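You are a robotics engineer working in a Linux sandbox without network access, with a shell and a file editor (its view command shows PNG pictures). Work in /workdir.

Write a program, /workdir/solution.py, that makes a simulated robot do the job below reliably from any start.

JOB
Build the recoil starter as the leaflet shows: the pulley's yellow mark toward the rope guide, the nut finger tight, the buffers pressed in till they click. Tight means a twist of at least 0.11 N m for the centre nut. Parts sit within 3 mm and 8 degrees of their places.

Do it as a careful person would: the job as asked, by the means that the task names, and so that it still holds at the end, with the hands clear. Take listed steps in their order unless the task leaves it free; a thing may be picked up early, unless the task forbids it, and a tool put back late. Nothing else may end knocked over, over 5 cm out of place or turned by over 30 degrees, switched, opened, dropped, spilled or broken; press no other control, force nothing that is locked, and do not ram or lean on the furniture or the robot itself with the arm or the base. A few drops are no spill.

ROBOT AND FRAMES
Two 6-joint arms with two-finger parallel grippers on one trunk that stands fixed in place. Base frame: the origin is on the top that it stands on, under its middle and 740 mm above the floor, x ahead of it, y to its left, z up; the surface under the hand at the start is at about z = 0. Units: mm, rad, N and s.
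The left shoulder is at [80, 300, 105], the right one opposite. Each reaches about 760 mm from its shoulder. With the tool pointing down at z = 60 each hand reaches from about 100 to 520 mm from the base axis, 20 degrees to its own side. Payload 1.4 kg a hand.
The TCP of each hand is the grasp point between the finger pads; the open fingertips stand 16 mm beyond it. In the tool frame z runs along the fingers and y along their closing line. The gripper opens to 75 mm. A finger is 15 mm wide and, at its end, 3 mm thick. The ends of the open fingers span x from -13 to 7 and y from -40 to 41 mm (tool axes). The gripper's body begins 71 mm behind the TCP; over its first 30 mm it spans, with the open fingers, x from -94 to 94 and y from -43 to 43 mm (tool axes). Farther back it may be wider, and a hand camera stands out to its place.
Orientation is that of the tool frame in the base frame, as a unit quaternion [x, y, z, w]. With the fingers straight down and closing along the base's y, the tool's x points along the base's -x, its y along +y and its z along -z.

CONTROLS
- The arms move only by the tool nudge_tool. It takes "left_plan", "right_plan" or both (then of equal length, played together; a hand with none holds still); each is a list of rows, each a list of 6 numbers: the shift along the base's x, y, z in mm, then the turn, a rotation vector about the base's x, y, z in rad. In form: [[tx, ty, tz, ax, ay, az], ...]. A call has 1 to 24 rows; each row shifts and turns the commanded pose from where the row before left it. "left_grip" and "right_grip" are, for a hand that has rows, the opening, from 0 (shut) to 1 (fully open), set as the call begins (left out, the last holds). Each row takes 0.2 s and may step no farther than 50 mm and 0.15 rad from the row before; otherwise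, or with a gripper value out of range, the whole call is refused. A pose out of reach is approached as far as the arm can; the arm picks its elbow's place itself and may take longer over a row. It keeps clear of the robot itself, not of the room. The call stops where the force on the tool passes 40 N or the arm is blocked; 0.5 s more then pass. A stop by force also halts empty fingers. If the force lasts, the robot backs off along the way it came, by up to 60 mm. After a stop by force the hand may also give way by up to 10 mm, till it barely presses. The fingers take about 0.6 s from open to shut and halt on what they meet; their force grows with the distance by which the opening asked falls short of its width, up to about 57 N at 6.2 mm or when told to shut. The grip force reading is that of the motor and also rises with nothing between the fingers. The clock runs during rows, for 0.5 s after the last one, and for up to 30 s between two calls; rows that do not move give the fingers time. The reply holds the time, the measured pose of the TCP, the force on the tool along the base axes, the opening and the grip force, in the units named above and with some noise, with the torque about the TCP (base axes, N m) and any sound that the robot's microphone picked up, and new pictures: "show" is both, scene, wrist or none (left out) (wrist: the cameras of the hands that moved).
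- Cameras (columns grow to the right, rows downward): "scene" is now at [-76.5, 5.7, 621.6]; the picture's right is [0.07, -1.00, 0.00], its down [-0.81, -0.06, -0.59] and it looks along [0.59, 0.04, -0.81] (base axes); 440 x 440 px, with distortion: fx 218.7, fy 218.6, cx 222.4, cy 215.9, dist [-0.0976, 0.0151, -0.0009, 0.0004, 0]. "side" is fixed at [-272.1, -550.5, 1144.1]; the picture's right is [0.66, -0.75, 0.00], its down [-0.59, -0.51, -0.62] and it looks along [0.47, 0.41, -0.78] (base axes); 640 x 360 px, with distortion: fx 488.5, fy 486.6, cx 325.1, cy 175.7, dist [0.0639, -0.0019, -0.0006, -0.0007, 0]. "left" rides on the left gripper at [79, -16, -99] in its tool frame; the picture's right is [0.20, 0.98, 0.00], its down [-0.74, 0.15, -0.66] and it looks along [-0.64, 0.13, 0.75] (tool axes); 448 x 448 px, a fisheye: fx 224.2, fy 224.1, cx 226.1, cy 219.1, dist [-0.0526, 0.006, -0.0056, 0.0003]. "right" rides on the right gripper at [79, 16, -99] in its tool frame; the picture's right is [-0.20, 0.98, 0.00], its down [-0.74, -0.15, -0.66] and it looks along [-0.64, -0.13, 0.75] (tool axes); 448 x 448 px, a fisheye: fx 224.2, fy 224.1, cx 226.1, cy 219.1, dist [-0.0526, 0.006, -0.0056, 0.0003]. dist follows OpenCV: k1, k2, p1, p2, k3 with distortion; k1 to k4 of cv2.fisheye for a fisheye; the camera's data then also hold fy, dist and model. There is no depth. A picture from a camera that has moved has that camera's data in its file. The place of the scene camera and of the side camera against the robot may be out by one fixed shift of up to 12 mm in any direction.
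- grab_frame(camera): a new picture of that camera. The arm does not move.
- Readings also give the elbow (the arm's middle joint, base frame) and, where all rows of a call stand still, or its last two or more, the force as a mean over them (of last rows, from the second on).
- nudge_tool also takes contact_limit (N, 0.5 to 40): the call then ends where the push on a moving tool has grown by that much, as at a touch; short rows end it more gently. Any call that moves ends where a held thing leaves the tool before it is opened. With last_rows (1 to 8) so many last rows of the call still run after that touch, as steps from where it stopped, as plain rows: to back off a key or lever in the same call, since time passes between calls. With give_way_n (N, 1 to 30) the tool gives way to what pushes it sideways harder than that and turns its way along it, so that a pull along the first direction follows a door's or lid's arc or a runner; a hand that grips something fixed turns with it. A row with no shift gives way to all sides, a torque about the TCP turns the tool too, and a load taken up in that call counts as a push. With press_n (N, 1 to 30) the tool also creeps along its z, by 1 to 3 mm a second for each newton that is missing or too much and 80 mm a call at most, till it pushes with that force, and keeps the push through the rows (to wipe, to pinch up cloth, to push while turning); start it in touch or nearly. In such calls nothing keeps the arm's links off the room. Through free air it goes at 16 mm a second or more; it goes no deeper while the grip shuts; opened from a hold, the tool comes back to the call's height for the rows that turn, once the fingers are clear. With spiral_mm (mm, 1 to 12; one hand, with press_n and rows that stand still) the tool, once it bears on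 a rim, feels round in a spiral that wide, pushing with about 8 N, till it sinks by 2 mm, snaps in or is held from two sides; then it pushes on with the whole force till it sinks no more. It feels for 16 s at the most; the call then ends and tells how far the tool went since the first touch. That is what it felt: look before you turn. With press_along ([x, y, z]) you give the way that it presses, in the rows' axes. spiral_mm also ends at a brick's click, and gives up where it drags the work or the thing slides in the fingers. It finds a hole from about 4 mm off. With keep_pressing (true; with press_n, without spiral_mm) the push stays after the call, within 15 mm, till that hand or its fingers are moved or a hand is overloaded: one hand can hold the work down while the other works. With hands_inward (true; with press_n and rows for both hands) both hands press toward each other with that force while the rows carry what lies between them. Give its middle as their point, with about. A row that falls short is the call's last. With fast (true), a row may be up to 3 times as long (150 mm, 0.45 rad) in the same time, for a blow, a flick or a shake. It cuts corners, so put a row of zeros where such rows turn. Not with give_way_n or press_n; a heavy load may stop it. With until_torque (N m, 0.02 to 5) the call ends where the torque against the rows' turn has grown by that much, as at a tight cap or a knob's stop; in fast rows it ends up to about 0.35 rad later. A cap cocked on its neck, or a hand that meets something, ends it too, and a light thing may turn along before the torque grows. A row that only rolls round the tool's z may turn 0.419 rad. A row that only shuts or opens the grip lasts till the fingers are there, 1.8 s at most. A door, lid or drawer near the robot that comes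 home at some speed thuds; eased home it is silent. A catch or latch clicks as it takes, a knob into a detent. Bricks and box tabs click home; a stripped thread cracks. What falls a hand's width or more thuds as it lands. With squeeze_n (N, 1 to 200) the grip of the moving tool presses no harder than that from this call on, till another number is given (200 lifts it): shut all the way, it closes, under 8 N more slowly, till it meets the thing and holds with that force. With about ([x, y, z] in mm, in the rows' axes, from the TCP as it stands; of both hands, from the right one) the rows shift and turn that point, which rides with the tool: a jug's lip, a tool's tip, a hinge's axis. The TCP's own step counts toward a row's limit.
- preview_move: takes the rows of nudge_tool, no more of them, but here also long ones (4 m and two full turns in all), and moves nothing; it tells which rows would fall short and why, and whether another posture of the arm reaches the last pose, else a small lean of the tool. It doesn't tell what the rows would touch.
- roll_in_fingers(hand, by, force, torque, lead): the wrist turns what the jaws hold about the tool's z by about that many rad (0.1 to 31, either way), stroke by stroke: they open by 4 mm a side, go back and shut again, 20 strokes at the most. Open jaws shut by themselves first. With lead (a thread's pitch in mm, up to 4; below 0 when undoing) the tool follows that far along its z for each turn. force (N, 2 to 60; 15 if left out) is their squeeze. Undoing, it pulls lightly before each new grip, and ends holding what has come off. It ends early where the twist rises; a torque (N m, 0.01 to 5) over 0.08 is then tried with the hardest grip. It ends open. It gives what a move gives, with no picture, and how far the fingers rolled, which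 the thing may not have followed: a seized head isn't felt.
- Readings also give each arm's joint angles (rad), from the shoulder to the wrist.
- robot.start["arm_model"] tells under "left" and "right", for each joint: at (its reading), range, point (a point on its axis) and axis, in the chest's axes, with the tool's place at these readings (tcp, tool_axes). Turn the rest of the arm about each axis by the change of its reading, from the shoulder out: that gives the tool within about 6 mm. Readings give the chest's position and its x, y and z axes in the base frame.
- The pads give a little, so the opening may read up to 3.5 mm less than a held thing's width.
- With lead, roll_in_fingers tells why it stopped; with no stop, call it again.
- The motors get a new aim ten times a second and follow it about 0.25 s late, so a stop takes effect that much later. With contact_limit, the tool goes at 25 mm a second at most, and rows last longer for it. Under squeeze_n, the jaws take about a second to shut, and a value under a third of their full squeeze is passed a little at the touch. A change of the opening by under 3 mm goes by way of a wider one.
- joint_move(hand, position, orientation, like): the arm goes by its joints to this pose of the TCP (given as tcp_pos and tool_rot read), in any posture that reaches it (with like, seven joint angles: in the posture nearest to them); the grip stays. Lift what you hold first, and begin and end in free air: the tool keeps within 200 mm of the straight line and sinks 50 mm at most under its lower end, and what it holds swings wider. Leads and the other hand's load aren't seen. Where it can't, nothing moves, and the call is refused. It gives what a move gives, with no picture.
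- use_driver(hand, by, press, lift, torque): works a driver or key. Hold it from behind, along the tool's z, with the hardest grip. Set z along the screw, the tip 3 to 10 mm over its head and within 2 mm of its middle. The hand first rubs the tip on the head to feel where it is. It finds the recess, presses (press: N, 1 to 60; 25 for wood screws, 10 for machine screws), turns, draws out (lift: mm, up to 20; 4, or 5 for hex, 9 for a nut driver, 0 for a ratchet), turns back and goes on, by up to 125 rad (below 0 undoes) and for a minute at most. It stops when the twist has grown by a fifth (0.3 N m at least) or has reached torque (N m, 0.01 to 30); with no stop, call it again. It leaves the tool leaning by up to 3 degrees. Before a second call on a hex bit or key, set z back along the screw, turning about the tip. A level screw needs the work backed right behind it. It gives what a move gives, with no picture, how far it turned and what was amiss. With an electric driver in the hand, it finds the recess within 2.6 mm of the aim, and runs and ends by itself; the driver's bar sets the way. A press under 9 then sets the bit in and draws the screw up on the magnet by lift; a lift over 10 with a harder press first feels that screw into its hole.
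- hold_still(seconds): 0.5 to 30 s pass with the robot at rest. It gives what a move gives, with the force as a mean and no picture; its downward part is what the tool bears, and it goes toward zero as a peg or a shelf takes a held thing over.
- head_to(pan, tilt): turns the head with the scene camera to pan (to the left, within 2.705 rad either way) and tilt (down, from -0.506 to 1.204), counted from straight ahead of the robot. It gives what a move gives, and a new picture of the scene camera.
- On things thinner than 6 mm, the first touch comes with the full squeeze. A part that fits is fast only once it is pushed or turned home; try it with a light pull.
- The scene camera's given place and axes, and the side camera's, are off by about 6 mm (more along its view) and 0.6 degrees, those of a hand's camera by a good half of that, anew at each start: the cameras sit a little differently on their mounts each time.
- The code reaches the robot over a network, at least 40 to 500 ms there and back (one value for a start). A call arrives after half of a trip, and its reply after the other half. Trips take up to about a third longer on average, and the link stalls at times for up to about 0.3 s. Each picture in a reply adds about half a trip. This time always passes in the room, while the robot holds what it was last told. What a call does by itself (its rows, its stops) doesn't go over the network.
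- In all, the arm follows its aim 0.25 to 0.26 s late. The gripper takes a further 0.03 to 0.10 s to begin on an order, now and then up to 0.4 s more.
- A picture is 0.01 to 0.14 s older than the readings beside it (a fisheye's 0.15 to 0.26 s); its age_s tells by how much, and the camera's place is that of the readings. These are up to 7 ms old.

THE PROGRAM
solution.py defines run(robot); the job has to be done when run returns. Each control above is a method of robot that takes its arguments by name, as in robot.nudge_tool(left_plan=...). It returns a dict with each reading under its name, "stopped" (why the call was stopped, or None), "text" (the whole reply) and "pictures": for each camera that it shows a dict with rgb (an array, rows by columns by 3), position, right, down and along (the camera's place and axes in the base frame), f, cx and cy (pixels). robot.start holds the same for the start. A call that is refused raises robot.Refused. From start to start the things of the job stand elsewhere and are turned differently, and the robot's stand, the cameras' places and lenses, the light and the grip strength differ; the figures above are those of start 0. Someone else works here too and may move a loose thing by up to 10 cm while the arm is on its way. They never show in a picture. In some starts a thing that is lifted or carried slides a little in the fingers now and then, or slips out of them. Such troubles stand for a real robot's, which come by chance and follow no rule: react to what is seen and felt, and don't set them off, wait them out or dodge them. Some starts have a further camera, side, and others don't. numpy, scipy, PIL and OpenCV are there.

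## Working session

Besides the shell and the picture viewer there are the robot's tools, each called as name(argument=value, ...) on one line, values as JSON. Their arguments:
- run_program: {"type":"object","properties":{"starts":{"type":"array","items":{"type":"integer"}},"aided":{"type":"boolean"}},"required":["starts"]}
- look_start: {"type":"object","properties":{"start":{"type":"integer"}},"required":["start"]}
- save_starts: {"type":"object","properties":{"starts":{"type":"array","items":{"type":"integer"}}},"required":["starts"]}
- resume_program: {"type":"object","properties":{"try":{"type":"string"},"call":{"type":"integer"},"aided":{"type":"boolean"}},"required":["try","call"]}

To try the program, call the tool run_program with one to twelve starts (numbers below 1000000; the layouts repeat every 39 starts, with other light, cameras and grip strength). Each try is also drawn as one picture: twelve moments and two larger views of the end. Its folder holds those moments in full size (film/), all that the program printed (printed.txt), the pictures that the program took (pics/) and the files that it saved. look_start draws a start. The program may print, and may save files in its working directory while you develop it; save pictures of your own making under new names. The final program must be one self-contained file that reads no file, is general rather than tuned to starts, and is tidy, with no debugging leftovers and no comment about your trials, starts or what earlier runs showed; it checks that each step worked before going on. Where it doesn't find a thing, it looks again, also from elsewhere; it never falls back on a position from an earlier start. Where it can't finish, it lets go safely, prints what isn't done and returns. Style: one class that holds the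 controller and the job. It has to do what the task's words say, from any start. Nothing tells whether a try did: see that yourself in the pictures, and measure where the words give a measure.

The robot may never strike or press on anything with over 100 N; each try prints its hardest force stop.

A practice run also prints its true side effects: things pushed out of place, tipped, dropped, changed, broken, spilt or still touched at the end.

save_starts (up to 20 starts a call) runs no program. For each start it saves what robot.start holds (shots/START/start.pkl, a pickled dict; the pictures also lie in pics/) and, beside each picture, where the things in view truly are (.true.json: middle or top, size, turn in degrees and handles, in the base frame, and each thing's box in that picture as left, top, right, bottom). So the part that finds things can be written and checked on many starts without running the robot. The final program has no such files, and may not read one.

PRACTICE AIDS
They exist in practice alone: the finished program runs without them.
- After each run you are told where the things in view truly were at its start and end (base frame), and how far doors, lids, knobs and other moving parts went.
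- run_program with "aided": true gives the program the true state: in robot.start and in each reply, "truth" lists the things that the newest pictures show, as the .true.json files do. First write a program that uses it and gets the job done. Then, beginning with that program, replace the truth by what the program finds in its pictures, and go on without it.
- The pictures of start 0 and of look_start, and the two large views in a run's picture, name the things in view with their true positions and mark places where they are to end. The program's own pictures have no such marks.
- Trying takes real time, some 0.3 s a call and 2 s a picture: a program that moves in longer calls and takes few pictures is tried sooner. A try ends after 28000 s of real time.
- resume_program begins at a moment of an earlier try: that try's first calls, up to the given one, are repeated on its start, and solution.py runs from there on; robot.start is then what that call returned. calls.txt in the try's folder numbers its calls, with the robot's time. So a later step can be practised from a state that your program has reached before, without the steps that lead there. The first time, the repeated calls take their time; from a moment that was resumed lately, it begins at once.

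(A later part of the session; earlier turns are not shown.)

```bash
cd /workdir; ls; wc -l src/*; ls runs | tail -5; nproc; free -g
```

```text
build
data
lg
mains
pics
py
runs
rw
shots
sm
solution.py
src
start0
tools
v
   200 src/a_geometry.py
   128 src/b_solids.py
   102 src/c_parts.py
   265 src/d_vision.py
   127 src/e_room.py
   174 src/f_finding.py
    99 src/g_grasps.py
   433 src/m_control.py
   344 src/n_handling.py
   135 src/p_job.py
     2 src/z_main.py
  2009 total
034_start6
034_start7
035_start0
036_start10
037_start10
2
               total        used        free      shared  buff/cache   available
Mem:               3           0           3           0           0           3
Swap:              0           0           0
```

```bash
cd /workdir; cat src/m_control.py
```

```text
# ---------------------------------------------------------------- the robot and the job

TRAVEL_HEIGHT, HOVER = 135.0, 25.0
SQUEEZE, TIGHT, INCH = 35, 0.2, 4 * DEG
ARM_SCATTER = spread(0.55, 0.55, 0.55, 0.13, 0.13, 0.13)
TRANSFER = 3.0
FEELERS = [(0.0, 0.0)] + [(r * np.cos(a), r * np.sin(a)) for r in (1.3, 2.6) for a in np.array([0, 2, 4, 1, 3, 5]) * np.pi / 3]


class Trouble(Exception):
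    """A step has not worked."""


class NoWay(Trouble):
    """A move cannot be made; nothing has moved."""


class StarterBuilder:
    def __init__(self, robot):
        self.robot, self.reply = robot, robot.start
        self.error = {hand: USUAL_ERROR for hand in HANDS}
        self.sightings = {hand: [] for hand in HANDS}
        self.bias = {hand: np.zeros(3) for hand in HANDS}
        self.mount = dict(MOUNT)
        self.command = {hand: self.reading(hand) for hand in HANDS}
        self.housing = self.held = self.working = self.clue = None
        self.calibrated = self.tight = False
        self.clicks, self.clutter = 0, []
        self.leaflet = [shift(x) @ LEAFLET for x in (-70, -35, 0, 35, 70)]
        self.things = [SimpleNamespace(kind=kind, pose=None, score=0.0, fresh=False, fitted=False)
                       for kind in KIND for _ in range(KIND[kind].count)]

    # ------------------------------------------------------------ moving

    def reading(self, hand):
        pose = shift(*(self.reply[hand + "_tcp_pos"] - self.bias[hand]))
        pose[:3, :3] = Rotation.from_quat(self.reply[hand + "_tool_rot"]).as_matrix()
        return pose

    def tool(self, hand):
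        return self.to_world(hand, self.reading(hand))

    def to_world(self, hand, pose):
        return true_tool(hand, backward(hand, pose), self.error[hand])

    def joints(self, hand, pose):
        return true_joints(hand, pose, self.error[hand])

    def to_read(self, hand, pose):
        q = self.joints(hand, tipped(hand, pose, self.error[hand]))
        if leeway(q) < 0:
            raise NoWay("a pose is out of reach")
        return forward(hand, q)

    def gap(self, hand):
        return self.reply[hand + "_finger_gap"]

    def send(self, hand, path, gap=None, stride=40.0, rest=1, **options):
        """Commands the poses (as the motors read them) one after the other. Gives why it stopped, if it did."""
        rows = []
        for pose in path:
            step = step_between(self.command[hand], pose)
            count = int(max(np.linalg.norm(step[:3]) / stride, np.linalg.norm(step[3:]) / 0.145)) + 1
            rows += [(step / count).tolist()] * count
            self.command[hand] = pose
        rows += [[0.0] * 6] * rest
        if gap is not None:
            options[hand + "_grip"] = float(np.clip(gap / FULL_GAP, 0, 1))
        for first in range(0, len(rows), 24):
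            self.reply = self.robot.nudge_tool(**{hand + "_plan": rows[first:first + 24]}, **options)
            self.clicks += "heard: snap" in self.reply["text"]
            if self.reply["stopped"]:
                self.command[hand] = self.reading(hand)
                break
        if self.held and self.gap(self.held.hand) < max(self.held.gap - 4, 0.4 * self.held.gap):
            self.held.gap, self.clue = 0.0, carry(self.tool(self.held.hand), TIP * Z)
            raise Trouble(f"the {self.held.part.kind} has slipped")
        return self.reply["stopped"]

    def move(self, hand, pose, **options):
        return self.send(hand, [self.to_read(hand, pose)], **options)

    def lag(self, hand, pose):
        """The step from the tool to that pose, reckoned at the held part or else at the fingertips."""
        focus = self.held.pose if self.held else shift(z=TIP)
        return step_between(self.tool(hand) @ focus, tipped(hand, pose, self.error[hand]) @ focus)

    def trim(self, hand, lag):
        """Makes the next commands allow for this lag. Small turns are left alone: the wrist sticks."""
        if np.linalg.norm(lag[3:]) > 0.022:
            self.command[hand] = self.reading(hand)
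        else:
            self.command[hand] = shift(*-lag[:3] * (0.7 + 0.3 * ramp(abs(lag[:3]), 1, 3))) @ self.command[hand]

    def descend(self, hand, goal, heights, tolerance):
        """Comes down through free air to these heights over the goal. Never turning back, the joints lag steadily."""
        pushed = 0.0
        for height in [*heights, *heights[-1:] * 4]:
            self.move(hand, shift(z=height) @ goal, stride=6)
            lag = self.lag(hand, shift(z=height) @ goal)
            if height == heights[-1]:
                if lag[2] < -2.5 and pushed > 7:
                    raise Trouble("something is in the hand's way")
                if np.linalg.norm(lag[:2]) < tolerance and lag[2] > -1:
                    return
                lag[2] *= lag[2] < -1
                pushed -= lag[2]
            self.trim(hand, lag)

    def lower(self, hand, goal, deepest):
        """Goes down toward the goal, always aiming a little below the tool, till it is held up. Gives its height over the goal."""
        height, stalls = -self.lag(hand, goal)[2], 0
        while stalls < 2 and height > deepest:
            aim = height - (9 if stalls else min(6, height - deepest + 2))
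            self.move(hand, shift(z=aim) @ goal, stride=4)
            lag = self.lag(hand, goal)
            DEBUG('   lower', aim, -lag / UNITS, self.reply[hand + '_wrist_force'], self.reply['stopped'])
            stalls, height = (stalls + 1) * (height + lag[2] < 1.2), -lag[2]
            if not stalls:
                self.trim(hand, lag * [0.6, 0.6, 0, 0, 0, 0])
        return height

    def set_gap(self, hand, gap, **options):
        self.send(hand, [], gap, rest=3, **options)

    def room(self, hand, without=()):
        """What the hand has to keep clear of."""
        things = [(BULK["bench"], np.eye(4)), (BULK["pole"], np.eye(4))]
        things += [(BULK["arm base"], shift(*arm_base(h)[:2])) for h in HANDS] + self.clutter
        if hand and self.working != OTHER[hand]:
            things.append(([box(110, 70, -280, TIP)], self.tool(OTHER[hand])))
        if self.housing is not None:
            things.append((BULK["housing"] + BULK["surroundings"], self.housing))
            things += [(BULK["leaflet"], self.housing @ pose) for pose in self.leaflet]
        return room_of(things + [(BULK[t.kind], t.pose) for t in self.things if t.pose is not None
                                 and not any(t is other for other in without)])

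    def travel(self, hand, goal, gap=None):
        """Takes the hand up, over everything on the bench and down to the goal."""
        if self.working == OTHER[hand]:
            self.park(self.working)
        self.working = hand
        late = gap and gap > self.gap(hand) and clearances(self.room(hand), hand_balls(round(gap)), self.tool(hand)).min() < 6
        for _ in range(3):
            path = self.clear_route(hand, goal, self.gap(hand) if late or not gap else gap)
            stopped = self.send(hand, [self.to_read(hand, pose) for pose in path[:0:-2][::-1]], None if late else gap)
            if not stopped:
                break
            if "left the tool" not in stopped:
                raise Trouble("the hand was " + stopped)
        if late:
            self.set_gap(hand, gap)
        self.trim(hand, self.lag(hand, goal))

    def clear_route(self, hand, goal, gap):
        """The lowest of the routes that keep the hand and its load well clear, or else the clearest."""
        room, balls, routes = self.room(hand), hand_balls(round(gap)), []
        if self.held:
            room = self.room(hand, [self.held.part])
            load = carry(self.held.pose, BODY[self.held.part.kind].corners[::3])
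            balls = np.vstack([balls, np.c_[load, np.zeros(len(load))]])
        for height, reach in [(-50, 600), (75, 600)] + list(itertools.product((TRAVEL_HEIGHT, 175), (600, 340, 240, 110))):
            path = route(hand, self.tool(hand), tipped(hand, goal, self.error[hand]), height, reach, self.error[hand])
            clear = np.array([clearances(room, balls, pose) for pose in path])
            gone = np.r_[0, np.cumsum([extent(a, b, 0) for a, b in zip(path, path[1:])])][:, None]
            wanted = np.minimum(np.minimum(clear[0] + 0.3 * gone, clear[-1] + 0.3 * (gone[-1] - gone)) - 2, 16)
            routes.append(((clear - wanted).min(), clear[1:].min(), path))
            if routes[-1][0] >= 0:
                break
        spare, least, path = max(routes, key=lambda r: r[0])
        if spare < -2 and least < 2:
            raise NoWay("there is no clear way")
        return path

    def try_travel(self, hand, goal):
        try:
            self.travel(hand, goal, FULL_GAP)
        except NoWay:
            return False
        return True

    def park(self, hand, bearing=1.0):
        self.working = None
        self.travel(hand, within_reach(hand, [bearing * SIDE[hand], 130, 160, 0.3, 0, 0], 0.08, self.error[hand]))
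        self.working = None

    def viewpoint(self, hand, point, distance, pitch=0.0, lean=0.0, roll=0.0):
        """A pose within reach, as near as may be to one that has the point that far ahead of the fingers."""
        bearing = heading(point - arm_base(hand))
        for _ in range(4):
            axes = posture(hand, bearing, 0, 0, pitch, lean, roll)[:3, :3]
            wrist = point - axes @ (WRIST_TO_TCP + distance * Z) - arm_base(hand)
            bearing = heading(wrist)
        aim = [bearing, np.hypot(*wrist[:2]), point[2] - distance * axes[2, 2], pitch, lean, roll]
        return within_reach(hand, aim, 0.08, self.error[hand])

    # ------------------------------------------------------------ looking and calibrating

    def camera(self, hand, q, error=None):
        return true_tool(hand, q, self.error[hand] if error is None else error) @ self.mount[hand]

    def place_view(self, view):
        """Gives the view its place in the world, and what the hand itself hides in it."""
        view.pose = self.camera(view.hand, view.q)
        view.tool = view.pose @ inverse(self.mount[view.hand])
        view.blockers = [(FINGER[side], view.tool @ shift(y=side * view.gap / 2)) for side in (-1, 1)]
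        return view

    def snapshot(self, hand):
        view = make_view(self.robot.grab_frame(camera=hand)["pictures"][hand])
        read = view.pose @ inverse(MOUNT[hand])
        self.bias[hand] += 0.3 * np.clip(self.reading(hand)[:3, 3] - read[:3, 3], -1, 1)
        view.hand, view.q, view.gap = hand, backward(hand, read), self.gap(hand)
        return balanced(self.place_view(view))

    def look(self, hand):
        """A new picture from the hand's camera. Where it shows the housing, it corrects the arm's model too.

        Its drift is the small displacement of the housing that the model leaves in this posture.
        """
        view = self.snapshot(hand)
        load = [(BODY[self.held.part.kind], view.tool @ self.held.pose)] if self.held else []
        others = load + [(body, pose) for body, pose in self.others()[1:] if body.radius > 20]
        view.drift = np.eye(4)
        if self.note_housing(view, housing_near(view, self.housing, others)):
            found = fit(HOUSING, self.housing, [view], ARM_SCATTER, (4, 3, 2, 1.5), others)
            view.drift = found.pose @ inverse(self.housing)
            if self.fitted("pulley") and extent(view.pose, self.housing, 0) < 270:
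                self.follow_pulley(view, load)
        return view

    def pawls_on(self, thing):
        return [t for t in self.things if (t.kind, thing.kind) == ("pawl", "pulley") and t.pose is not None
                and extent(t.pose, thing.pose, 0) < 36 and not (self.held and t is self.held.part)]

    def move_with_pawls(self, thing, pose):
        for pawl in self.pawls_on(thing):
            pawl.pose = pose @ inverse(thing.pose) @ pawl.pose
        thing.pose = pose

    def follow_pulley(self, view, load):
        """The pulley turns freely on its shaft: notes how it stands now, with the pawls that are on it."""
        pulley = self.fitted("pulley")[0]
        pawls = self.pawls_on(pulley)
        others = load + self.others(pulley, *pawls) + [(BODY["pawl"], t.pose) for t in pawls]
        expected = view.drift @ pulley.pose
        found = max((fit(BODY["pulley"], expected @ turn(angle * DEG * Z), [view], spread(0.7, 0.7, 0.15, 0.1, 0.1, 4),
                         others=others, anchor=expected) for angle in (0, -7, 7)), key=lambda f: f.score)
        if found.score > 0.7 * GOOD_FIT:
            self.move_with_pawls(pulley, levelled(inverse(view.drift) @ found.pose, pulley.pose[2, 3]))
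        DEBUG('  pulley', found.score, step_between(self.housing, pulley.pose) / UNITS, 'sd', np.linalg.inv(found.information + spread(.5, .5, .3, .1, .1, 40))[5, 5] ** .5 / DEG, TRUE(self, 'pulley'))

    def note_housing(self, view, found):
        DEBUG('  housing', view.hand, *([found.score, found.count, step_between(self.housing, found.pose) / UNITS] if found else []))
        if not found or found.score < 0.27 or found.count < 80:
            return False
        self.sightings[view.hand].append(sighting(view, found))
        self.adjust_arm(view.hand)
        self.place_view(view)
        return True

    def adjust_arm(self, hand):
        """Fits the arm's errors, and with the first arm the housing's place too, to its sightings of the housing."""
        sightings = self.sightings[hand]
        del sightings[14:-10]
        weights = [np.linalg.cholesky(np.linalg.inv(2 * doubt + np.linalg.inv(ARM_SCATTER))).T for _, _, doubt in sightings]

        def unpacked(x):
            slide = x[-3:] * [200, 200, 1] * (not self.calibrated)
            return USUAL_ERROR + x[:-3] * ERROR_SIZE, stepped(self.housing, np.insert(slide, 2, np.zeros(3)))

        def misfit(x):
            error, housing = unpacked(x)
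            return np.concatenate([x] + [weight @ step_between(self.camera(hand, q, error) @ seen, housing)
                                         for weight, (q, seen, _) in zip(weights, sightings)])

        first = np.r_[(self.error[hand] - USUAL_ERROR) / ERROR_SIZE, 0, 0, 0]
        self.error[hand], self.housing = unpacked(robust_solution(misfit, first))

    def find_mount(self, hand, views):
        """Finds how the camera sits on the hand, from where its pictures show the open fingers."""
        view = SimpleNamespace(**vars(views[0]))
        view.rgb = np.uint8(np.percentile([v.rgb for v in views], 85, axis=0))
        view.pose, view.blockers = MOUNT[hand], []
        found = max((fit(OPEN_JAWS, shift(*depth * MOUNT[hand][:3, 2]), [view], spread(5, 5, 5, 0.1, 0.1, 0.1),
                         (20, 14, 10, 6, 4, 3, 2, 1.5)) for depth in (-12, -6, 0, 6, 12)), key=lambda f: f.score)
        DEBUG('mount', hand, found.score, step_between(np.eye(4), found.pose) / UNITS)
        self.mount[hand] = inverse(found.pose) @ MOUNT[hand]

    def find_housing(self):
        """Finds the housing with the head's camera, then with the nearer hand's."""
        picture = self.robot.start["pictures"]["scene"]
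        for pan in (0.0, 0.7, -0.7, None):
            for point in red_patches(make_view(picture)):
                hand = "left" if point[1] > 0 else "right"
                self.travel(hand, self.viewpoint(hand, point, 150, 0.3))
                view = self.snapshot(hand)
                found = housing_in(view, point)
                if found and found.score > 0.27:
                    self.housing = levelled(found.pose, 0)
                    self.note_housing(view, found)
                    return hand
            if pan is not None:
                picture = self.robot.head_to(pan=pan, tilt=0.95)["pictures"]["scene"]
        raise Trouble("the housing is nowhere to be seen")

    def calibrate(self, hand):
        """Finds an arm's errors from pictures of the housing, taken with the wrist at many angles."""
        views, middle = [], carry(self.housing, FLOOR * Z)
        for distance, *angles in ((150, 15, 0, 0), (135, 15, 0, 80), (125, 10, 0, -90), (125, 35, 0, 0),
                                  (125, 12, 22, -20), (125, 12, -22, 20), (105, 0, 0, 100)):
            if self.try_travel(hand, self.viewpoint(hand, middle, distance, *np.array(angles) * DEG)):
                views.append(self.snapshot(hand))
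                self.note_housing(views[-1], housing_near(views[-1], self.housing))
        if len(self.sightings[hand]) < 3:
            raise Trouble("the housing cannot be made out")
        self.find_mount(hand, views)
        self.adjust_arm(hand)
        for _ in range(3):
            views = [self.place_view(view) for view in views]
            if not self.calibrated:
                self.housing = max((self.housing @ quarter for quarter in QUARTERS),
                                   key=lambda pose: sum(notch_evidence(view, pose) for view in views))
            fits = [housing_near(view, self.housing) for view in views]
            self.sightings[hand] = [sighting(view, found) for view, found in zip(views, fits) if found.score > 0.27]
            self.adjust_arm(hand)
        DEBUG('calibrated', hand, np.array([f.score for f in fits]), np.array([extent(f.pose, self.housing) for f in fits]), (self.error[hand] - USUAL_ERROR)[:13] / ERROR_UNIT[:13])
        self.calibrated = True
        return views

    def survey(self, hand, earlier, count, height):
        """Pictures of the arm's side of the bench, from where they add most to the earlier ones."""
        points = carry(self.housing, grid(*WORK_AREA * 0.88, 22.0, 5.0).reshape(-1, 3))
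        near, far = (np.linalg.norm((points - arm_base(h))[:, :2], axis=1) for h in (hand, OTHER[hand]))
        points = points[(90 < near) & (near < np.minimum(far + 40, 680))]

        def sharpness(view):
            ray = view.pose[:3, 3] - points
            scale = view.focal[0] * np.sqrt(ray[:, 2] / np.linalg.norm(ray, axis=1) ** 3)
            return 0.85 * ramp(scale, 0.3, 0.8) * visible(view, points, [(HOUSING, self.housing)])

        options, chosen, views = [], [], []
        for bearing, reach, roll in itertools.product(np.arange(-1.5, 1.6, 0.25), (130, 220, 310, 400), (-1.9, 0, 1.9)):
            pose = within_reach(hand, [bearing, reach, height, 0.15, 0, roll], 0.08, self.error[hand])
            if clearances(self.room(hand), hand_balls(FULL_GAP), pose).min() > 30:
                view = SimpleNamespace(**{**vars(earlier[0]), "hand": hand, "q": self.joints(hand, pose)})
                options.append(((roll, bearing * roll), pose, sharpness(self.place_view(view))))
        need = np.prod([1 - sharpness(view) for view in earlier], axis=0)
        for _ in range(min(count, len(options))):
            chosen.append(options.pop(np.argmax([need @ option[2] for option in options])))
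            need = need * (1 - chosen[-1][2])
        for _, pose, _ in sorted(chosen, key=lambda option: option[0]):
            if self.try_travel(hand, pose):
                views.append(self.look(hand))
        return views

    def find_leaflet(self, views):
        """Narrows down where the leaflet may stand."""
        foot = carry(self.housing @ LEAFLET, np.c_[np.linspace(-270, 270, 9), np.full(9, 30), np.zeros(9)])
        views = sorted(views, key=lambda view: -visible(view, foot).sum())[:6]
        found = max((fit(SHEET, self.housing @ pose, views, spread(30, 30, 2, 1, 1, 4), (20, 15, 10, 7, 5, 3, 2))
                     for pose in self.leaflet), key=lambda f: f.score)
        DEBUG('leaflet', found.score, step_between(LEAFLET, inverse(self.housing) @ found.pose) / UNITS)
        if found.score > GOOD_FIT:
            self.leaflet = [inverse(self.housing) @ found.pose]

    def find_clutter(self, views):
        """Notes tall things that are not of the kit: places well above the bench where no picture shows its wood."""
        points = carry(self.housing, grid(*WORK_AREA * 1.2, 6.0, 42.0))
        seen, wood = np.zeros((2, *points.shape[:2]))
        for view in views:
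            ray = view.pose[:3, 3] - points
            shown = visible(view, points.reshape(-1, 3)).reshape(seen.shape) & (np.linalg.norm(ray, axis=-1) < 3 * ray[..., 2])
            seen += shown
            wood += shown * (likeness(colours_at(view, points)[0], "black") < 0.3)
        known = distances(self.room(None), points.reshape(-1, 3)).min(0).reshape(seen.shape) < 22
        for patch in patches(ndimage.binary_opening((seen > 1) & (wood < 0.2 * seen), iterations=2)):
            middle, sides, angle = cv2.minAreaRect(np.float32(points[patch][:, :2]))
            DEBUG('clutter', np.array(middle), np.array(sides), known[patch].mean())
            if max(sides) < 140 and known[patch].mean() < 0.2:
                self.clutter.append(([box(*np.array(sides) / 2 + 5, 0, 66)], shift(*middle) @ turn(angle * DEG * Z)))

    def floors(self, kind=None):
        """The flat things on which a thing of that kind may lie."""
        return [(BULK["housing"][:2], self.housing)] + [
            (FLOORS[t.kind], t.pose) for t in self.things
            if t.kind in FLOORS and kind not in FLAT_THINGS and t.pose is not None and (t.fitted or t.kind in FLAT_THINGS)]

    def screens(self):
        """The large things that can hide a part, as (body, pose)."""
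        columns = [(COLUMN, shift(*foot[:2])) for foot in (np.zeros(3), *map(arm_base, HANDS))]
        return columns + self.others() + [(SHEET, self.housing @ self.leaflet[len(self.leaflet) // 2])]

    def take_stock(self, views, wanted=None):
        """Checks the loose things against new pictures, and seeks in them the wanted kind and what is missing."""
        points = carry(self.housing, grid(*WORK_AREA, CELL))
        behind = carry(inverse(self.screens()[-1][1]), points)
        free = (abs(behind[..., 0]) > 225) | (behind[..., 2] > 4)
        for kinds in (FLAT_THINGS, [kind for kind in KIND if kind not in FLAT_THINGS]):
            loose = [t for t in self.things if t.kind in kinds and not t.fitted]
            screens, finds = self.screens(), []
            if kinds is not FLAT_THINGS:
                points[..., 2] = ground(points, self.floors())
            for thing in (t for t in loose if t.pose is not None):
                chosen = best_views(views, thing.kind, top_of(thing.kind, thing.pose), screens)
                again = refit(thing.kind, thing.pose, chosen, screens, thing.kind == wanted) if chosen else thing
                if again.score > 0.7 * GOOD_FIT:
                    finds.append(SimpleNamespace(kind=thing.kind, pose=again.pose, score=again.score,
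                                                 merit=again.merit * bool(chosen), fresh=bool(chosen)))
            sought = [kind for kind in kinds if kind == wanted
                      or sum(f.kind == kind and f.score > GOOD_FIT for f in finds) < sum(t.kind == kind for t in loose)]
            rgb = mosaic(views, points + 7 * Z, screens) if sought else None
            for kind in sought:
                for cell, yaw in likely_places(kind, rgb, free, KIND[kind].count + 4):
                    spot = points[cell]
                    chosen = best_views(views, kind, spot + 6 * Z, screens)
                    found = chosen and match(kind, spot, yaw + heading(self.housing[:, 0]), chosen, screens, self.floors(kind))
                    DEBUG('   cand', kind, spot, found and found.score)
                    if found and found.score > GOOD_FIT:
                        finds.append(SimpleNamespace(kind=kind, pose=found.pose, score=found.score, merit=found.merit, fresh=True))
            finds = [a for a in finds if not any(a.kind == b.kind and a.merit < b.merit and overlap(a, b) for b in finds)]
            taken = []
            for find in sorted(finds, key=lambda f: -f.score):
                thing = next((t for t in loose if t.kind == find.kind and not any(t is u for u in taken)), None)
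                if thing and not any(overlap(find, other) for other in taken):
                    vars(thing).update(vars(find))
                    if thing.kind == "cassette" and thing.fresh:
                        thing.pose = with_tab(thing.pose, best_views(views, "cassette", top_of("cassette", thing.pose), screens), screens)
                    taken.append(thing)
            for thing in loose:
                if not any(thing is other for other in taken):
                    thing.pose = None
```

```bash
cd /workdir; cat src/n_handling.py
```

```text
    def nearer_hand(self, point):
        return min(HANDS, key=lambda hand: abs(np.linalg.norm((point - arm_base(hand))[:2]) - 250) - 40 * (hand == self.working))

    def views_of(self, point, distance, rolls=(-0.9, 0.9), hand=None):
        """Close pictures of a point from two sides."""
        hand, views = hand or self.nearer_hand(point), []
        for roll in sorted(rolls, key=lambda roll: abs(roll - posture_of(hand, self.tool(hand))[5])):
            for more, pitch in itertools.product((0, 30, 70), (0.1, 0.4)):
                pose = self.viewpoint(hand, point, distance + more, pitch, 0, roll)
                if clearances(self.room(hand), hand_balls(FULL_GAP), pose).min() > 14 and self.try_travel(hand, pose):
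                    views.append(self.look(hand))
                    break
        return [self.place_view(view) for view in views]

    def loose(self, kind):
        return [t for t in self.things if t.kind == kind and t.pose is not None and not t.fitted]

    def fitted(self, kind):
        return [t for t in self.things if t.kind == kind and t.fitted]

    def on_shaft(self, pose):
        return np.linalg.norm(pose[:2, 3] - self.housing[:2, 3]) < 5

    def in_housing(self, pose):
        return abs(carry(inverse(self.housing), pose[:3, 3])[:2]).max() < 70

    def lift(self, thing):
        return max(HOVER, STUD_TOP + 12 - carry(thing.pose, BODY[thing.kind].corners)[:, 2].min()) if self.on_shaft(thing.pose) else HOVER

    def locate(self, kind):
        """A loose part of that kind, just now seen from close by; the one last handled, if it can be found."""
        near, self.clue = self.clue, None
        for attempt in range(6):
            known = sorted(self.loose(kind), key=lambda t: (not self.in_housing(t.pose), -t.score))
            if near is None and known:
                near = middle_of(kind, known[0].pose)
            if near is None:
                self.search(kind, attempt)
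                continue
            near = np.r_[near[:2], min(near[2], ground(near, self.floors()) + 20)]
            self.take_stock(self.views_of(near, 45 + 0.5 * BODY[kind].radius + 10 * attempt), kind)
            for thing in sorted(self.loose(kind), key=lambda t: np.linalg.norm(middle_of(kind, t.pose) - near)):
                if thing.fresh and np.linalg.norm((middle_of(kind, thing.pose) - near)[:2]) < 45:
                    DEBUG('located', kind, thing.score, middle_of(kind, thing.pose), 'tilt', tilt_of(thing.pose) / DEG, TRUE(self, kind))
                    return thing
            if len(self.loose(kind)) + len(self.fitted(kind)) < KIND[kind].count:
                self.take_stock(self.views_of(near, 140, (-1.7, 0, 1.7)), kind)
            near = None
        raise Trouble(f"no {kind} is to be found")

    def search(self, kind, attempt):
        """Looks over the whole bench again; in the end also under the baffle."""
        if attempt > 2 and kind != "baffle" and self.loose("baffle"):
            self.clue = spot = middle_of("baffle", self.loose("baffle")[0].pose)
            self.transfer(self.locate("baffle"), [])
            self.take_stock(self.views_of(spot, 90), kind)
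        for hand in sorted(HANDS, key=lambda hand: hand != self.working):
            if not self.loose(kind):
                views = self.views_of(carry(self.housing, FLOOR * Z), 130, [attempt % 3 - 1], hand)
                self.take_stock(views + self.survey(hand, views, 7, 120 + 50 * (attempt % 2)), kind)

    # ------------------------------------------------------------ planning

    def free_spots(self, thing):
        """Clear spots on the bench: near the thing, between the arms, and handy for each arm."""
        points = carry(self.housing, grid((-340, -250), (340, 130), 15.0, 8.0).reshape(-1, 3))
        clear = distances(self.room(None, [thing]), points)[1:].min(0) - BODY[thing.kind].radius
        left, right = (np.linalg.norm((points - arm_base(hand))[:, :2], axis=1) for hand in HANDS)
        between, spots = np.maximum(left, right), []
        cramped = np.where(clear > 8, 3 * np.maximum(75 - clear, 0), np.inf)
        for way in (np.linalg.norm(points - thing.pose[:3, 3], axis=1), between, between, abs(left - 280), abs(right - 280)):
            best = np.argmin(way + cramped)
            if np.isfinite(cramped[best]):
                spots.append(points[best] * [1, 1, 0])
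                cramped[np.linalg.norm(points - points[best], axis=1) < 50] = np.inf
        return spots

    def base(self, kind):
        return self.fitted("pulley")[0].pose if kind == "pawl" else self.housing

    def seats(self, thing):
        """The poses in which such a part is fitted, as far as no other one is there."""
        seats = [self.base(thing.kind) @ seat for seat in SEATS[thing.kind]]
        others = [t for t in self.fitted(thing.kind) + self.loose(thing.kind) if t is not thing]
        return [seat for seat in seats if all(extent(seat, t.pose, 0) > 8 for t in others)]

    def ledges(self, thing):
        """Where a pawl can lie to be taken by its ends: on its back across a corner of the housing's plate."""
        poses = [shift(*(PLATE - 5.5) * corner, PLATE_TOP) @ turn(angle * DEG * Z) @ PAWL_ON_BACK @ shift(5, -4, -3.3)
                 for corner in CORNERS for angle in range(5, 360, 10) if thing.kind == "pawl"]
        return [self.housing @ pose for pose in poses if (abs(carry(pose, (-7, 17.3, 4))[:2]) - PLATE).max() > 3]

    def plan(self, thing, seats):
        """The first of the transfers that bring a thing to one of the seats or, with none, to another spot."""
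        kind, room, turns = thing.kind, self.room(None, [thing]), symmetries(thing.kind)
        holds = list(itertools.product(HANDS, GRASPS[kind]))
        in_part = np.array([turns @ grasp.pose for grasp in GRASPS[kind]])
        places, tools, costs, gaps = [], ([], []), ([], []), {}

        def add(pose, role):
            places.append((pose, role))
            lift, margin = (self.lift(thing), 0.02) if len(places) == 1 else (max(HOVER, (KIND[kind].entry + 12) * (role == "seat")), 0.05)
            for k, poses in enumerate((pose @ in_part, leaving(kind, role, pose, pose @ in_part))):
                tools[k].append(np.vstack([poses, poses]))
                cost = np.vstack([strain(hand, poses, lift, self.error[hand], margin) for hand in HANDS])
                cost += [[grasp.cost * (4 if role == "seat" else 1) if k else TRANSFER] for _, grasp in holds]
                steep = tools[k][-1][..., 2, 2] < (-0.45 if kind == "pawl" else -0.7)
                costs[k].append(np.where(steep & (k == 1 or role != "seat"), cost, np.inf))

        def search(goals):
            least = [np.array([cost.min(1) for cost in side]) for side in costs]
            while True:
                total, chain = cheapest_chain(*least, goals)
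                steps = [(k, place, hold, costs[k][place][hold].argmin())
                         for source, hold, target in chain for k, place in enumerate((source, target))]
                unchecked = [step for step in steps if step not in gaps]
                if not unchecked:
                    return total, steps
                for k, place, hold, way in unchecked:
                    cost, gaps[k, place, hold, way] = crowding(room, tools[k][place][hold, way], holds[hold][1].width, k)
                    costs[k][place][hold, way] += cost
                    least[k][place, hold] = costs[k][place][hold].min()

        thing.pose = settled(kind, thing.pose, self.floors(kind))
        add(thing.pose, "bench")
        for role, poses in (("seat", seats), ("ledge", seats and self.ledges(thing))):
            for pose in poses:
                add(pose, role)
        goals = range(1, len(seats) + 1)
        total, steps = search(goals) if seats else (np.inf, [])
        if total > (len(steps) + 1) * TRANSFER * 0.8:
            for spot, rest in itertools.product(self.free_spots(thing), KIND[kind].stands):
                for yaw in headings(kind, rest, 30 * DEG):
                    add(resting(kind, rest, yaw, spot), "bench")
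            total, steps = search(goals or [k for k, (pose, _) in enumerate(places) if extent(pose, thing.pose, 0) > 40 + BODY[kind].radius])
        DEBUG('plan', kind, round(total, 1), [(holds[h][0][0], int(p), places[p][1][0], int(h) % len(in_part), (posture_of(holds[h][0], tools[k][p][h, w])[3:] / DEG).round().astype(int).tolist(), gaps[k, p, h, w]) for k, p, h, w in steps])
        if not steps:
            raise NoWay(f"there is no way to take the {kind}")
        (_, _, hold, way), (_, place, _, other_way) = steps[:2]
        hand, grasp = holds[hold]
        spin = turns[other_way] @ inverse(turns[way])
        return SimpleNamespace(hand=hand, grasp=turns[way] @ grasp.pose, width=grasp.width, gaps=[gaps[step] for step in steps[:2]],
                               target=tools[1][place][hold, other_way] @ inverse(turns[way] @ grasp.pose),
                               rest=places[place][0] @ spin, role=places[place][1], base=self.base(kind))

    # ------------------------------------------------------------ handling

    def others(self, *without):
        """What can hide a part in a close picture."""
        return [(body, self.housing) for body in (HOUSING, SHAFT, RING)] + [
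            (BODY[t.kind], t.pose) for t in self.things if t.fitted and not any(t is other for other in without)]

    def grip(self, thing, way):
        """Takes hold of a thing. Gives the pose in which a last look has shown it."""
        hand, body = way.hand, BODY[thing.kind]
        self.travel(hand, shift(z=HOVER) @ thing.pose @ way.grasp, way.gaps[0])
        view = self.look(hand)
        from_above = unit(view.pose[:3, 3] - thing.pose[:3, 3])[2] > 0.4
        doubt = spread(2, 2, 0.3, 0.3, 0.3, 2) if from_above else spread(1, 1, 0.8, 0.3, 0.3, 1)
        seen = max((fit(body, shift(x, y) @ thing.pose, [view], doubt, (5, 4, 3, 2, 1.5), self.others(thing), thing.pose)
                    for x, y in [(0, 0), *2 * np.array(CORNERS)]), key=lambda f: f.score)
        DEBUG('hover', seen.score, seen.count, step_between(thing.pose, seen.pose) / UNITS)
        if seen.score < 0.5 * thing.score:
            raise Trouble(f"the {thing.kind} is no longer in its place")
        self.descend(hand, seen.pose @ way.grasp, (15, 8), np.clip((way.gaps[0] - way.width) / 7, 0.7, 2))
        self.descend(hand, seen.pose @ way.grasp, (0,), 2.5)
        in_tool = inverse(self.tool(hand)) @ seen.pose
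        self.set_gap(hand, 0, squeeze_n=SQUEEZE)
        DEBUG('gripped', self.gap(hand), self.reply[hand + '_grip_force'], step_between(inverse(way.grasp), in_tool) / UNITS)
        in_tool[1, 3] = inverse(way.grasp)[1, 3]
        if not max(way.width - 4.5, 1) < self.gap(hand) < way.width + 2:
            self.let_go(hand, way.gaps[0])
            raise Trouble(f"the fingers have missed the {thing.kind}")
        self.held = SimpleNamespace(part=thing, hand=hand, pose=in_tool, gap=self.gap(hand), width=way.width)
        return seen.pose

    def swing(self, hand, pose, grasp, angle, **options):
        """Takes the tool round the axis of a part that stands in that pose."""
        angles = np.linspace(0, angle, int(abs(angle) / 0.14) + 2)[1:]
        return self.send(hand, [self.to_read(hand, pose @ turn(a * Z) @ grasp) for a in angles], **options)

    def twist(self, thing, seat):
        """Turns a part, without lifting it, till it stands as the seat does."""
        way = self.plan(thing, [seat])
        if way.role != "seat":
            raise NoWay(f"there is no way to turn the {thing.kind}")
        pose = self.grip(thing, way)
        angle = step_between(thing.pose, seat)[5]
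        self.swing(way.hand, pose, way.grasp, angle)
        self.move_with_pawls(thing, thing.pose @ turn(angle * Z))
        self.let_go(way.hand, way.gaps[1])
        self.look(way.hand)

    def rise(self, hand, height):
        self.move(hand, within_reach(hand, posture_of(hand, shift(z=height) @ self.tool(hand)), 0.01, self.error[hand]), stride=10)

    def let_go(self, hand, gap):
        self.held = None
        self.set_gap(hand, gap)
        self.rise(hand, HOVER)

    def check_hold(self):
        """Looks how the part lies in the fingers."""
        held = self.held
        view = self.look(held.hand)
        in_tool = SimpleNamespace(**vars(view))
        back = inverse(view.tool)
        in_tool.pose, in_tool.blockers = back @ view.pose, [(body, back @ pose) for body, pose in view.blockers]
        seen = fit_in_hand(held.part.kind, held.pose, in_tool, [(body, back @ pose) for body, pose in self.others(held.part)])
        DEBUG('in hand', seen.score, seen.count, step_between(held.pose, seen.pose) / UNITS, 'gap', self.gap(held.hand))
        held.pose = seen.pose
        return view

    def set_down(self, way):
        """Lays the held part on the bench or, with more care, on a ledge."""
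        hand, thing = way.hand, self.held.part
        goal = way.target @ inverse(self.held.pose)
        self.travel(hand, shift(z=HOVER) @ goal)
        if way.role == "ledge":
            goal = self.check_hold().drift @ way.target @ inverse(self.held.pose)
            self.descend(hand, goal, (12, 4), 0.8)
        else:
            self.descend(hand, goal, (6,), 4)
        self.move(hand, shift(z=self.lower(hand, goal, 0)) @ goal)
        self.let_go(hand, way.gaps[1])
        thing.pose, self.clue = way.rest, middle_of(thing.kind, way.rest)

    def put_away(self):
        """After a step that has failed: lays a held part down where it came from or on a free spot, and lifts the hand."""
        held = self.held
        if not held or self.gap(held.hand) < 1:
            if held:
                held.part.pose = None
            if self.working:
                self.let_go(self.working, max(self.gap(self.working), 24))
            return
        hand, thing = held.hand, held.part
        poses = [thing.pose] * (not self.in_housing(thing.pose))
        poses += [resting(thing.kind, thing.pose - shift(*thing.pose[:3, 3]) + np.eye(4), yaw, spot)
                  for spot in self.free_spots(thing) for yaw in np.arange(0, 360, 30) * DEG]
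        if self.in_housing(self.tool(hand)):
            self.rise(hand, max(TRAVEL_HEIGHT - self.tool(hand)[2, 3], 0))
        for pose in poses:
            tool = pose @ inverse(held.pose)
            cost, gap = crowding(self.room(None, [thing]), shift(z=2) @ tool, held.width, True)
            if np.isfinite(cost + strain(hand, tool, HOVER, self.error[hand], 0.01)):
                self.set_down(SimpleNamespace(hand=hand, role="bench", target=pose, rest=pose, gaps=(gap, gap)))
                return
        raise NoWay(f"there is no place to lay down the {thing.kind}")

    def insert(self, way):
        """Lowers the held part into its seat, trying beside it where it is held up, and lets go of it there."""
        hand, thing = way.hand, self.held.part
        kind, height = thing.kind, KIND[thing.kind].entry
        self.travel(hand, shift(z=height + 16) @ way.target @ inverse(self.held.pose))
        tried, clicks = 0, self.clicks
        for _ in FEELERS:
            if tried % 2 == 0:
                target = self.check_hold().drift @ self.base(kind) @ inverse(way.base) @ way.target
            goal = shift(*FEELERS[tried]) @ target @ inverse(self.held.pose)
            self.descend(hand, goal, (height + 7, height + 2.5), 0.6)
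            reached = self.lower(hand, goal, 0 if kind == "pawl" else -3)
            DEBUG('insert', kind, *FEELERS[tried], reached)
            home = reached < 2.5
            if kind == "buffer" and reached < 5:
                for push in (13, 18, 24, 32):
                    if self.clicks == clicks:
                        self.move(hand, shift(z=reached - push) @ goal, stride=4)
                reached = -self.lag(hand, goal)[2]
                home = self.clicks > clicks or (reached < 2.5 and tried > 1)
                DEBUG('pressed', reached, self.clicks - clicks)
            self.move(hand, shift(z=reached + (1 if home else 12)) @ goal, stride=6)
            if home:
                thing.pose = self.base(kind) @ inverse(way.base) @ way.rest
                self.clue = middle_of(kind, thing.pose)
                self.let_go(hand, way.gaps[1])
                return
            tried, height = (tried + 1) * (reached > height - 5), reached
        raise Trouble(f"the {kind} does not go into its place")

    def wrench_way(self, nut):
        """The grasp with which the nut can be turned farthest, and the headings of the nut between which that is."""
        room, yaws, options = self.room(None, [nut]), np.arange(0, 720, 5) * DEG, []
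        for hand, grasp in itertools.product(HANDS, GRASPS["nut"][:len(SLANTS)]):
            tools = np.array([self.housing @ SEATS["nut"][0] @ turn(yaw * Z) @ grasp.pose for yaw in yaws])
            easy = strain(hand, tools, HOVER, self.error[hand], 0.1) < 0.9
            easy &= self.joints(hand, tools)[:, 3] < PITCH_LIMIT
            easy[easy] = [clearances(room, hand_balls(26), tool).min() > 1 for tool in tools[easy]]
            for (run,) in patches(easy)[:1]:
                options.append((grasp.cost * 5 - min((np.ptp(yaws[run]) - INCH) // FLAT, 3) - 0.3 * (hand == self.working),
                                SimpleNamespace(hand=hand, grasp=grasp.pose, width=grasp.width, gaps=(26, 26), span=yaws[run[[0, -1]]])))
        DEBUG('wrench', sorted((round(float(c), 2), w.hand, int(np.ptp(w.span) / DEG)) for c, w in options)[:2])
        return min(options, key=lambda option: option[0])[1]

    def twisting(self, hand):
        """The mean torque against a clockwise turn."""
        readings = []
        for _ in range(3):
            self.send(hand, [])
            readings.append(self.reply[hand + "_torque"][2])
        return np.mean(readings)

    def tighten(self, nut):
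        """Runs the nut down its thread, stroke by stroke, and inches on from where it binds till it is tight."""
        way = self.wrench_way(nut)
        hand, (end, start) = way.hand, way.span
        flats = heading(nut.pose[:, 0]) - heading(self.housing[:, 0])
        yaw, height = start - (start - flats) % FLAT, min(middle_of("nut", nut.pose)[2] - 6 - NUT_SEAT, THREAD)
        nut.pose = self.housing @ shift(z=NUT_SEAT + max(height, 0)) @ turn(yaw * Z)
        axis = shift(*(self.grip(nut, way) - nut.pose)[:2, 3]) @ self.housing
        self.held, frictions, binding = None, [], False

        def standing(press=0.0):
            return axis @ shift(z=NUT_SEAT + max(height, 0) - press) @ turn(yaw * Z)

        while height > -0.5 * THREAD:
            if yaw - end < INCH:
                self.move(hand, standing() @ way.grasp, gap=way.gaps[0], rest=2)
                back = (start - yaw) // FLAT * FLAT
                self.swing(hand, standing(), way.grasp, back)
                yaw += back
                self.trim(hand, self.lag(hand, standing() @ way.grasp))
                self.move(hand, standing() @ way.grasp, gap=0, rest=5)
            if self.gap(hand) < 10:
                raise Trouble("the fingers have lost the nut")
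            turned, guard = (-INCH, {}) if binding else (end - yaw, {"until_torque": TIGHT})
            stopped = self.swing(hand, standing(3), way.grasp, turned, squeeze_n=200, **guard)
            if stopped:
                now = heading((inverse(axis) @ self.tool(hand) @ inverse(way.grasp))[:, 0])
                turned = wrapped(now - yaw - turned / 2) + turned / 2
            yaw, height = yaw + turned, height + LEAD * min(turned, -0.3) / (2 * np.pi)
            torque = self.twisting(hand) if binding else self.reply[hand + "_torque"][2]
            twist = torque - np.median(frictions or [0.04])
            DEBUG('stroke', stopped, turned / DEG, height, 'gap', self.gap(hand), twist, self.reply[hand + '_wrist_force'], self.lag(hand, standing() @ way.grasp) / UNITS)
            if binding and twist > TIGHT - 0.02:
                self.move(hand, self.tool(hand))
                self.let_go(hand, way.gaps[1])
                nut.pose, self.tight = standing(), True
                return
            if not (binding or stopped):
                frictions.append(torque)
            binding = bool(stopped) or twist > 0.3 * TIGHT
        raise Trouble("the nut does not get tight")
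```

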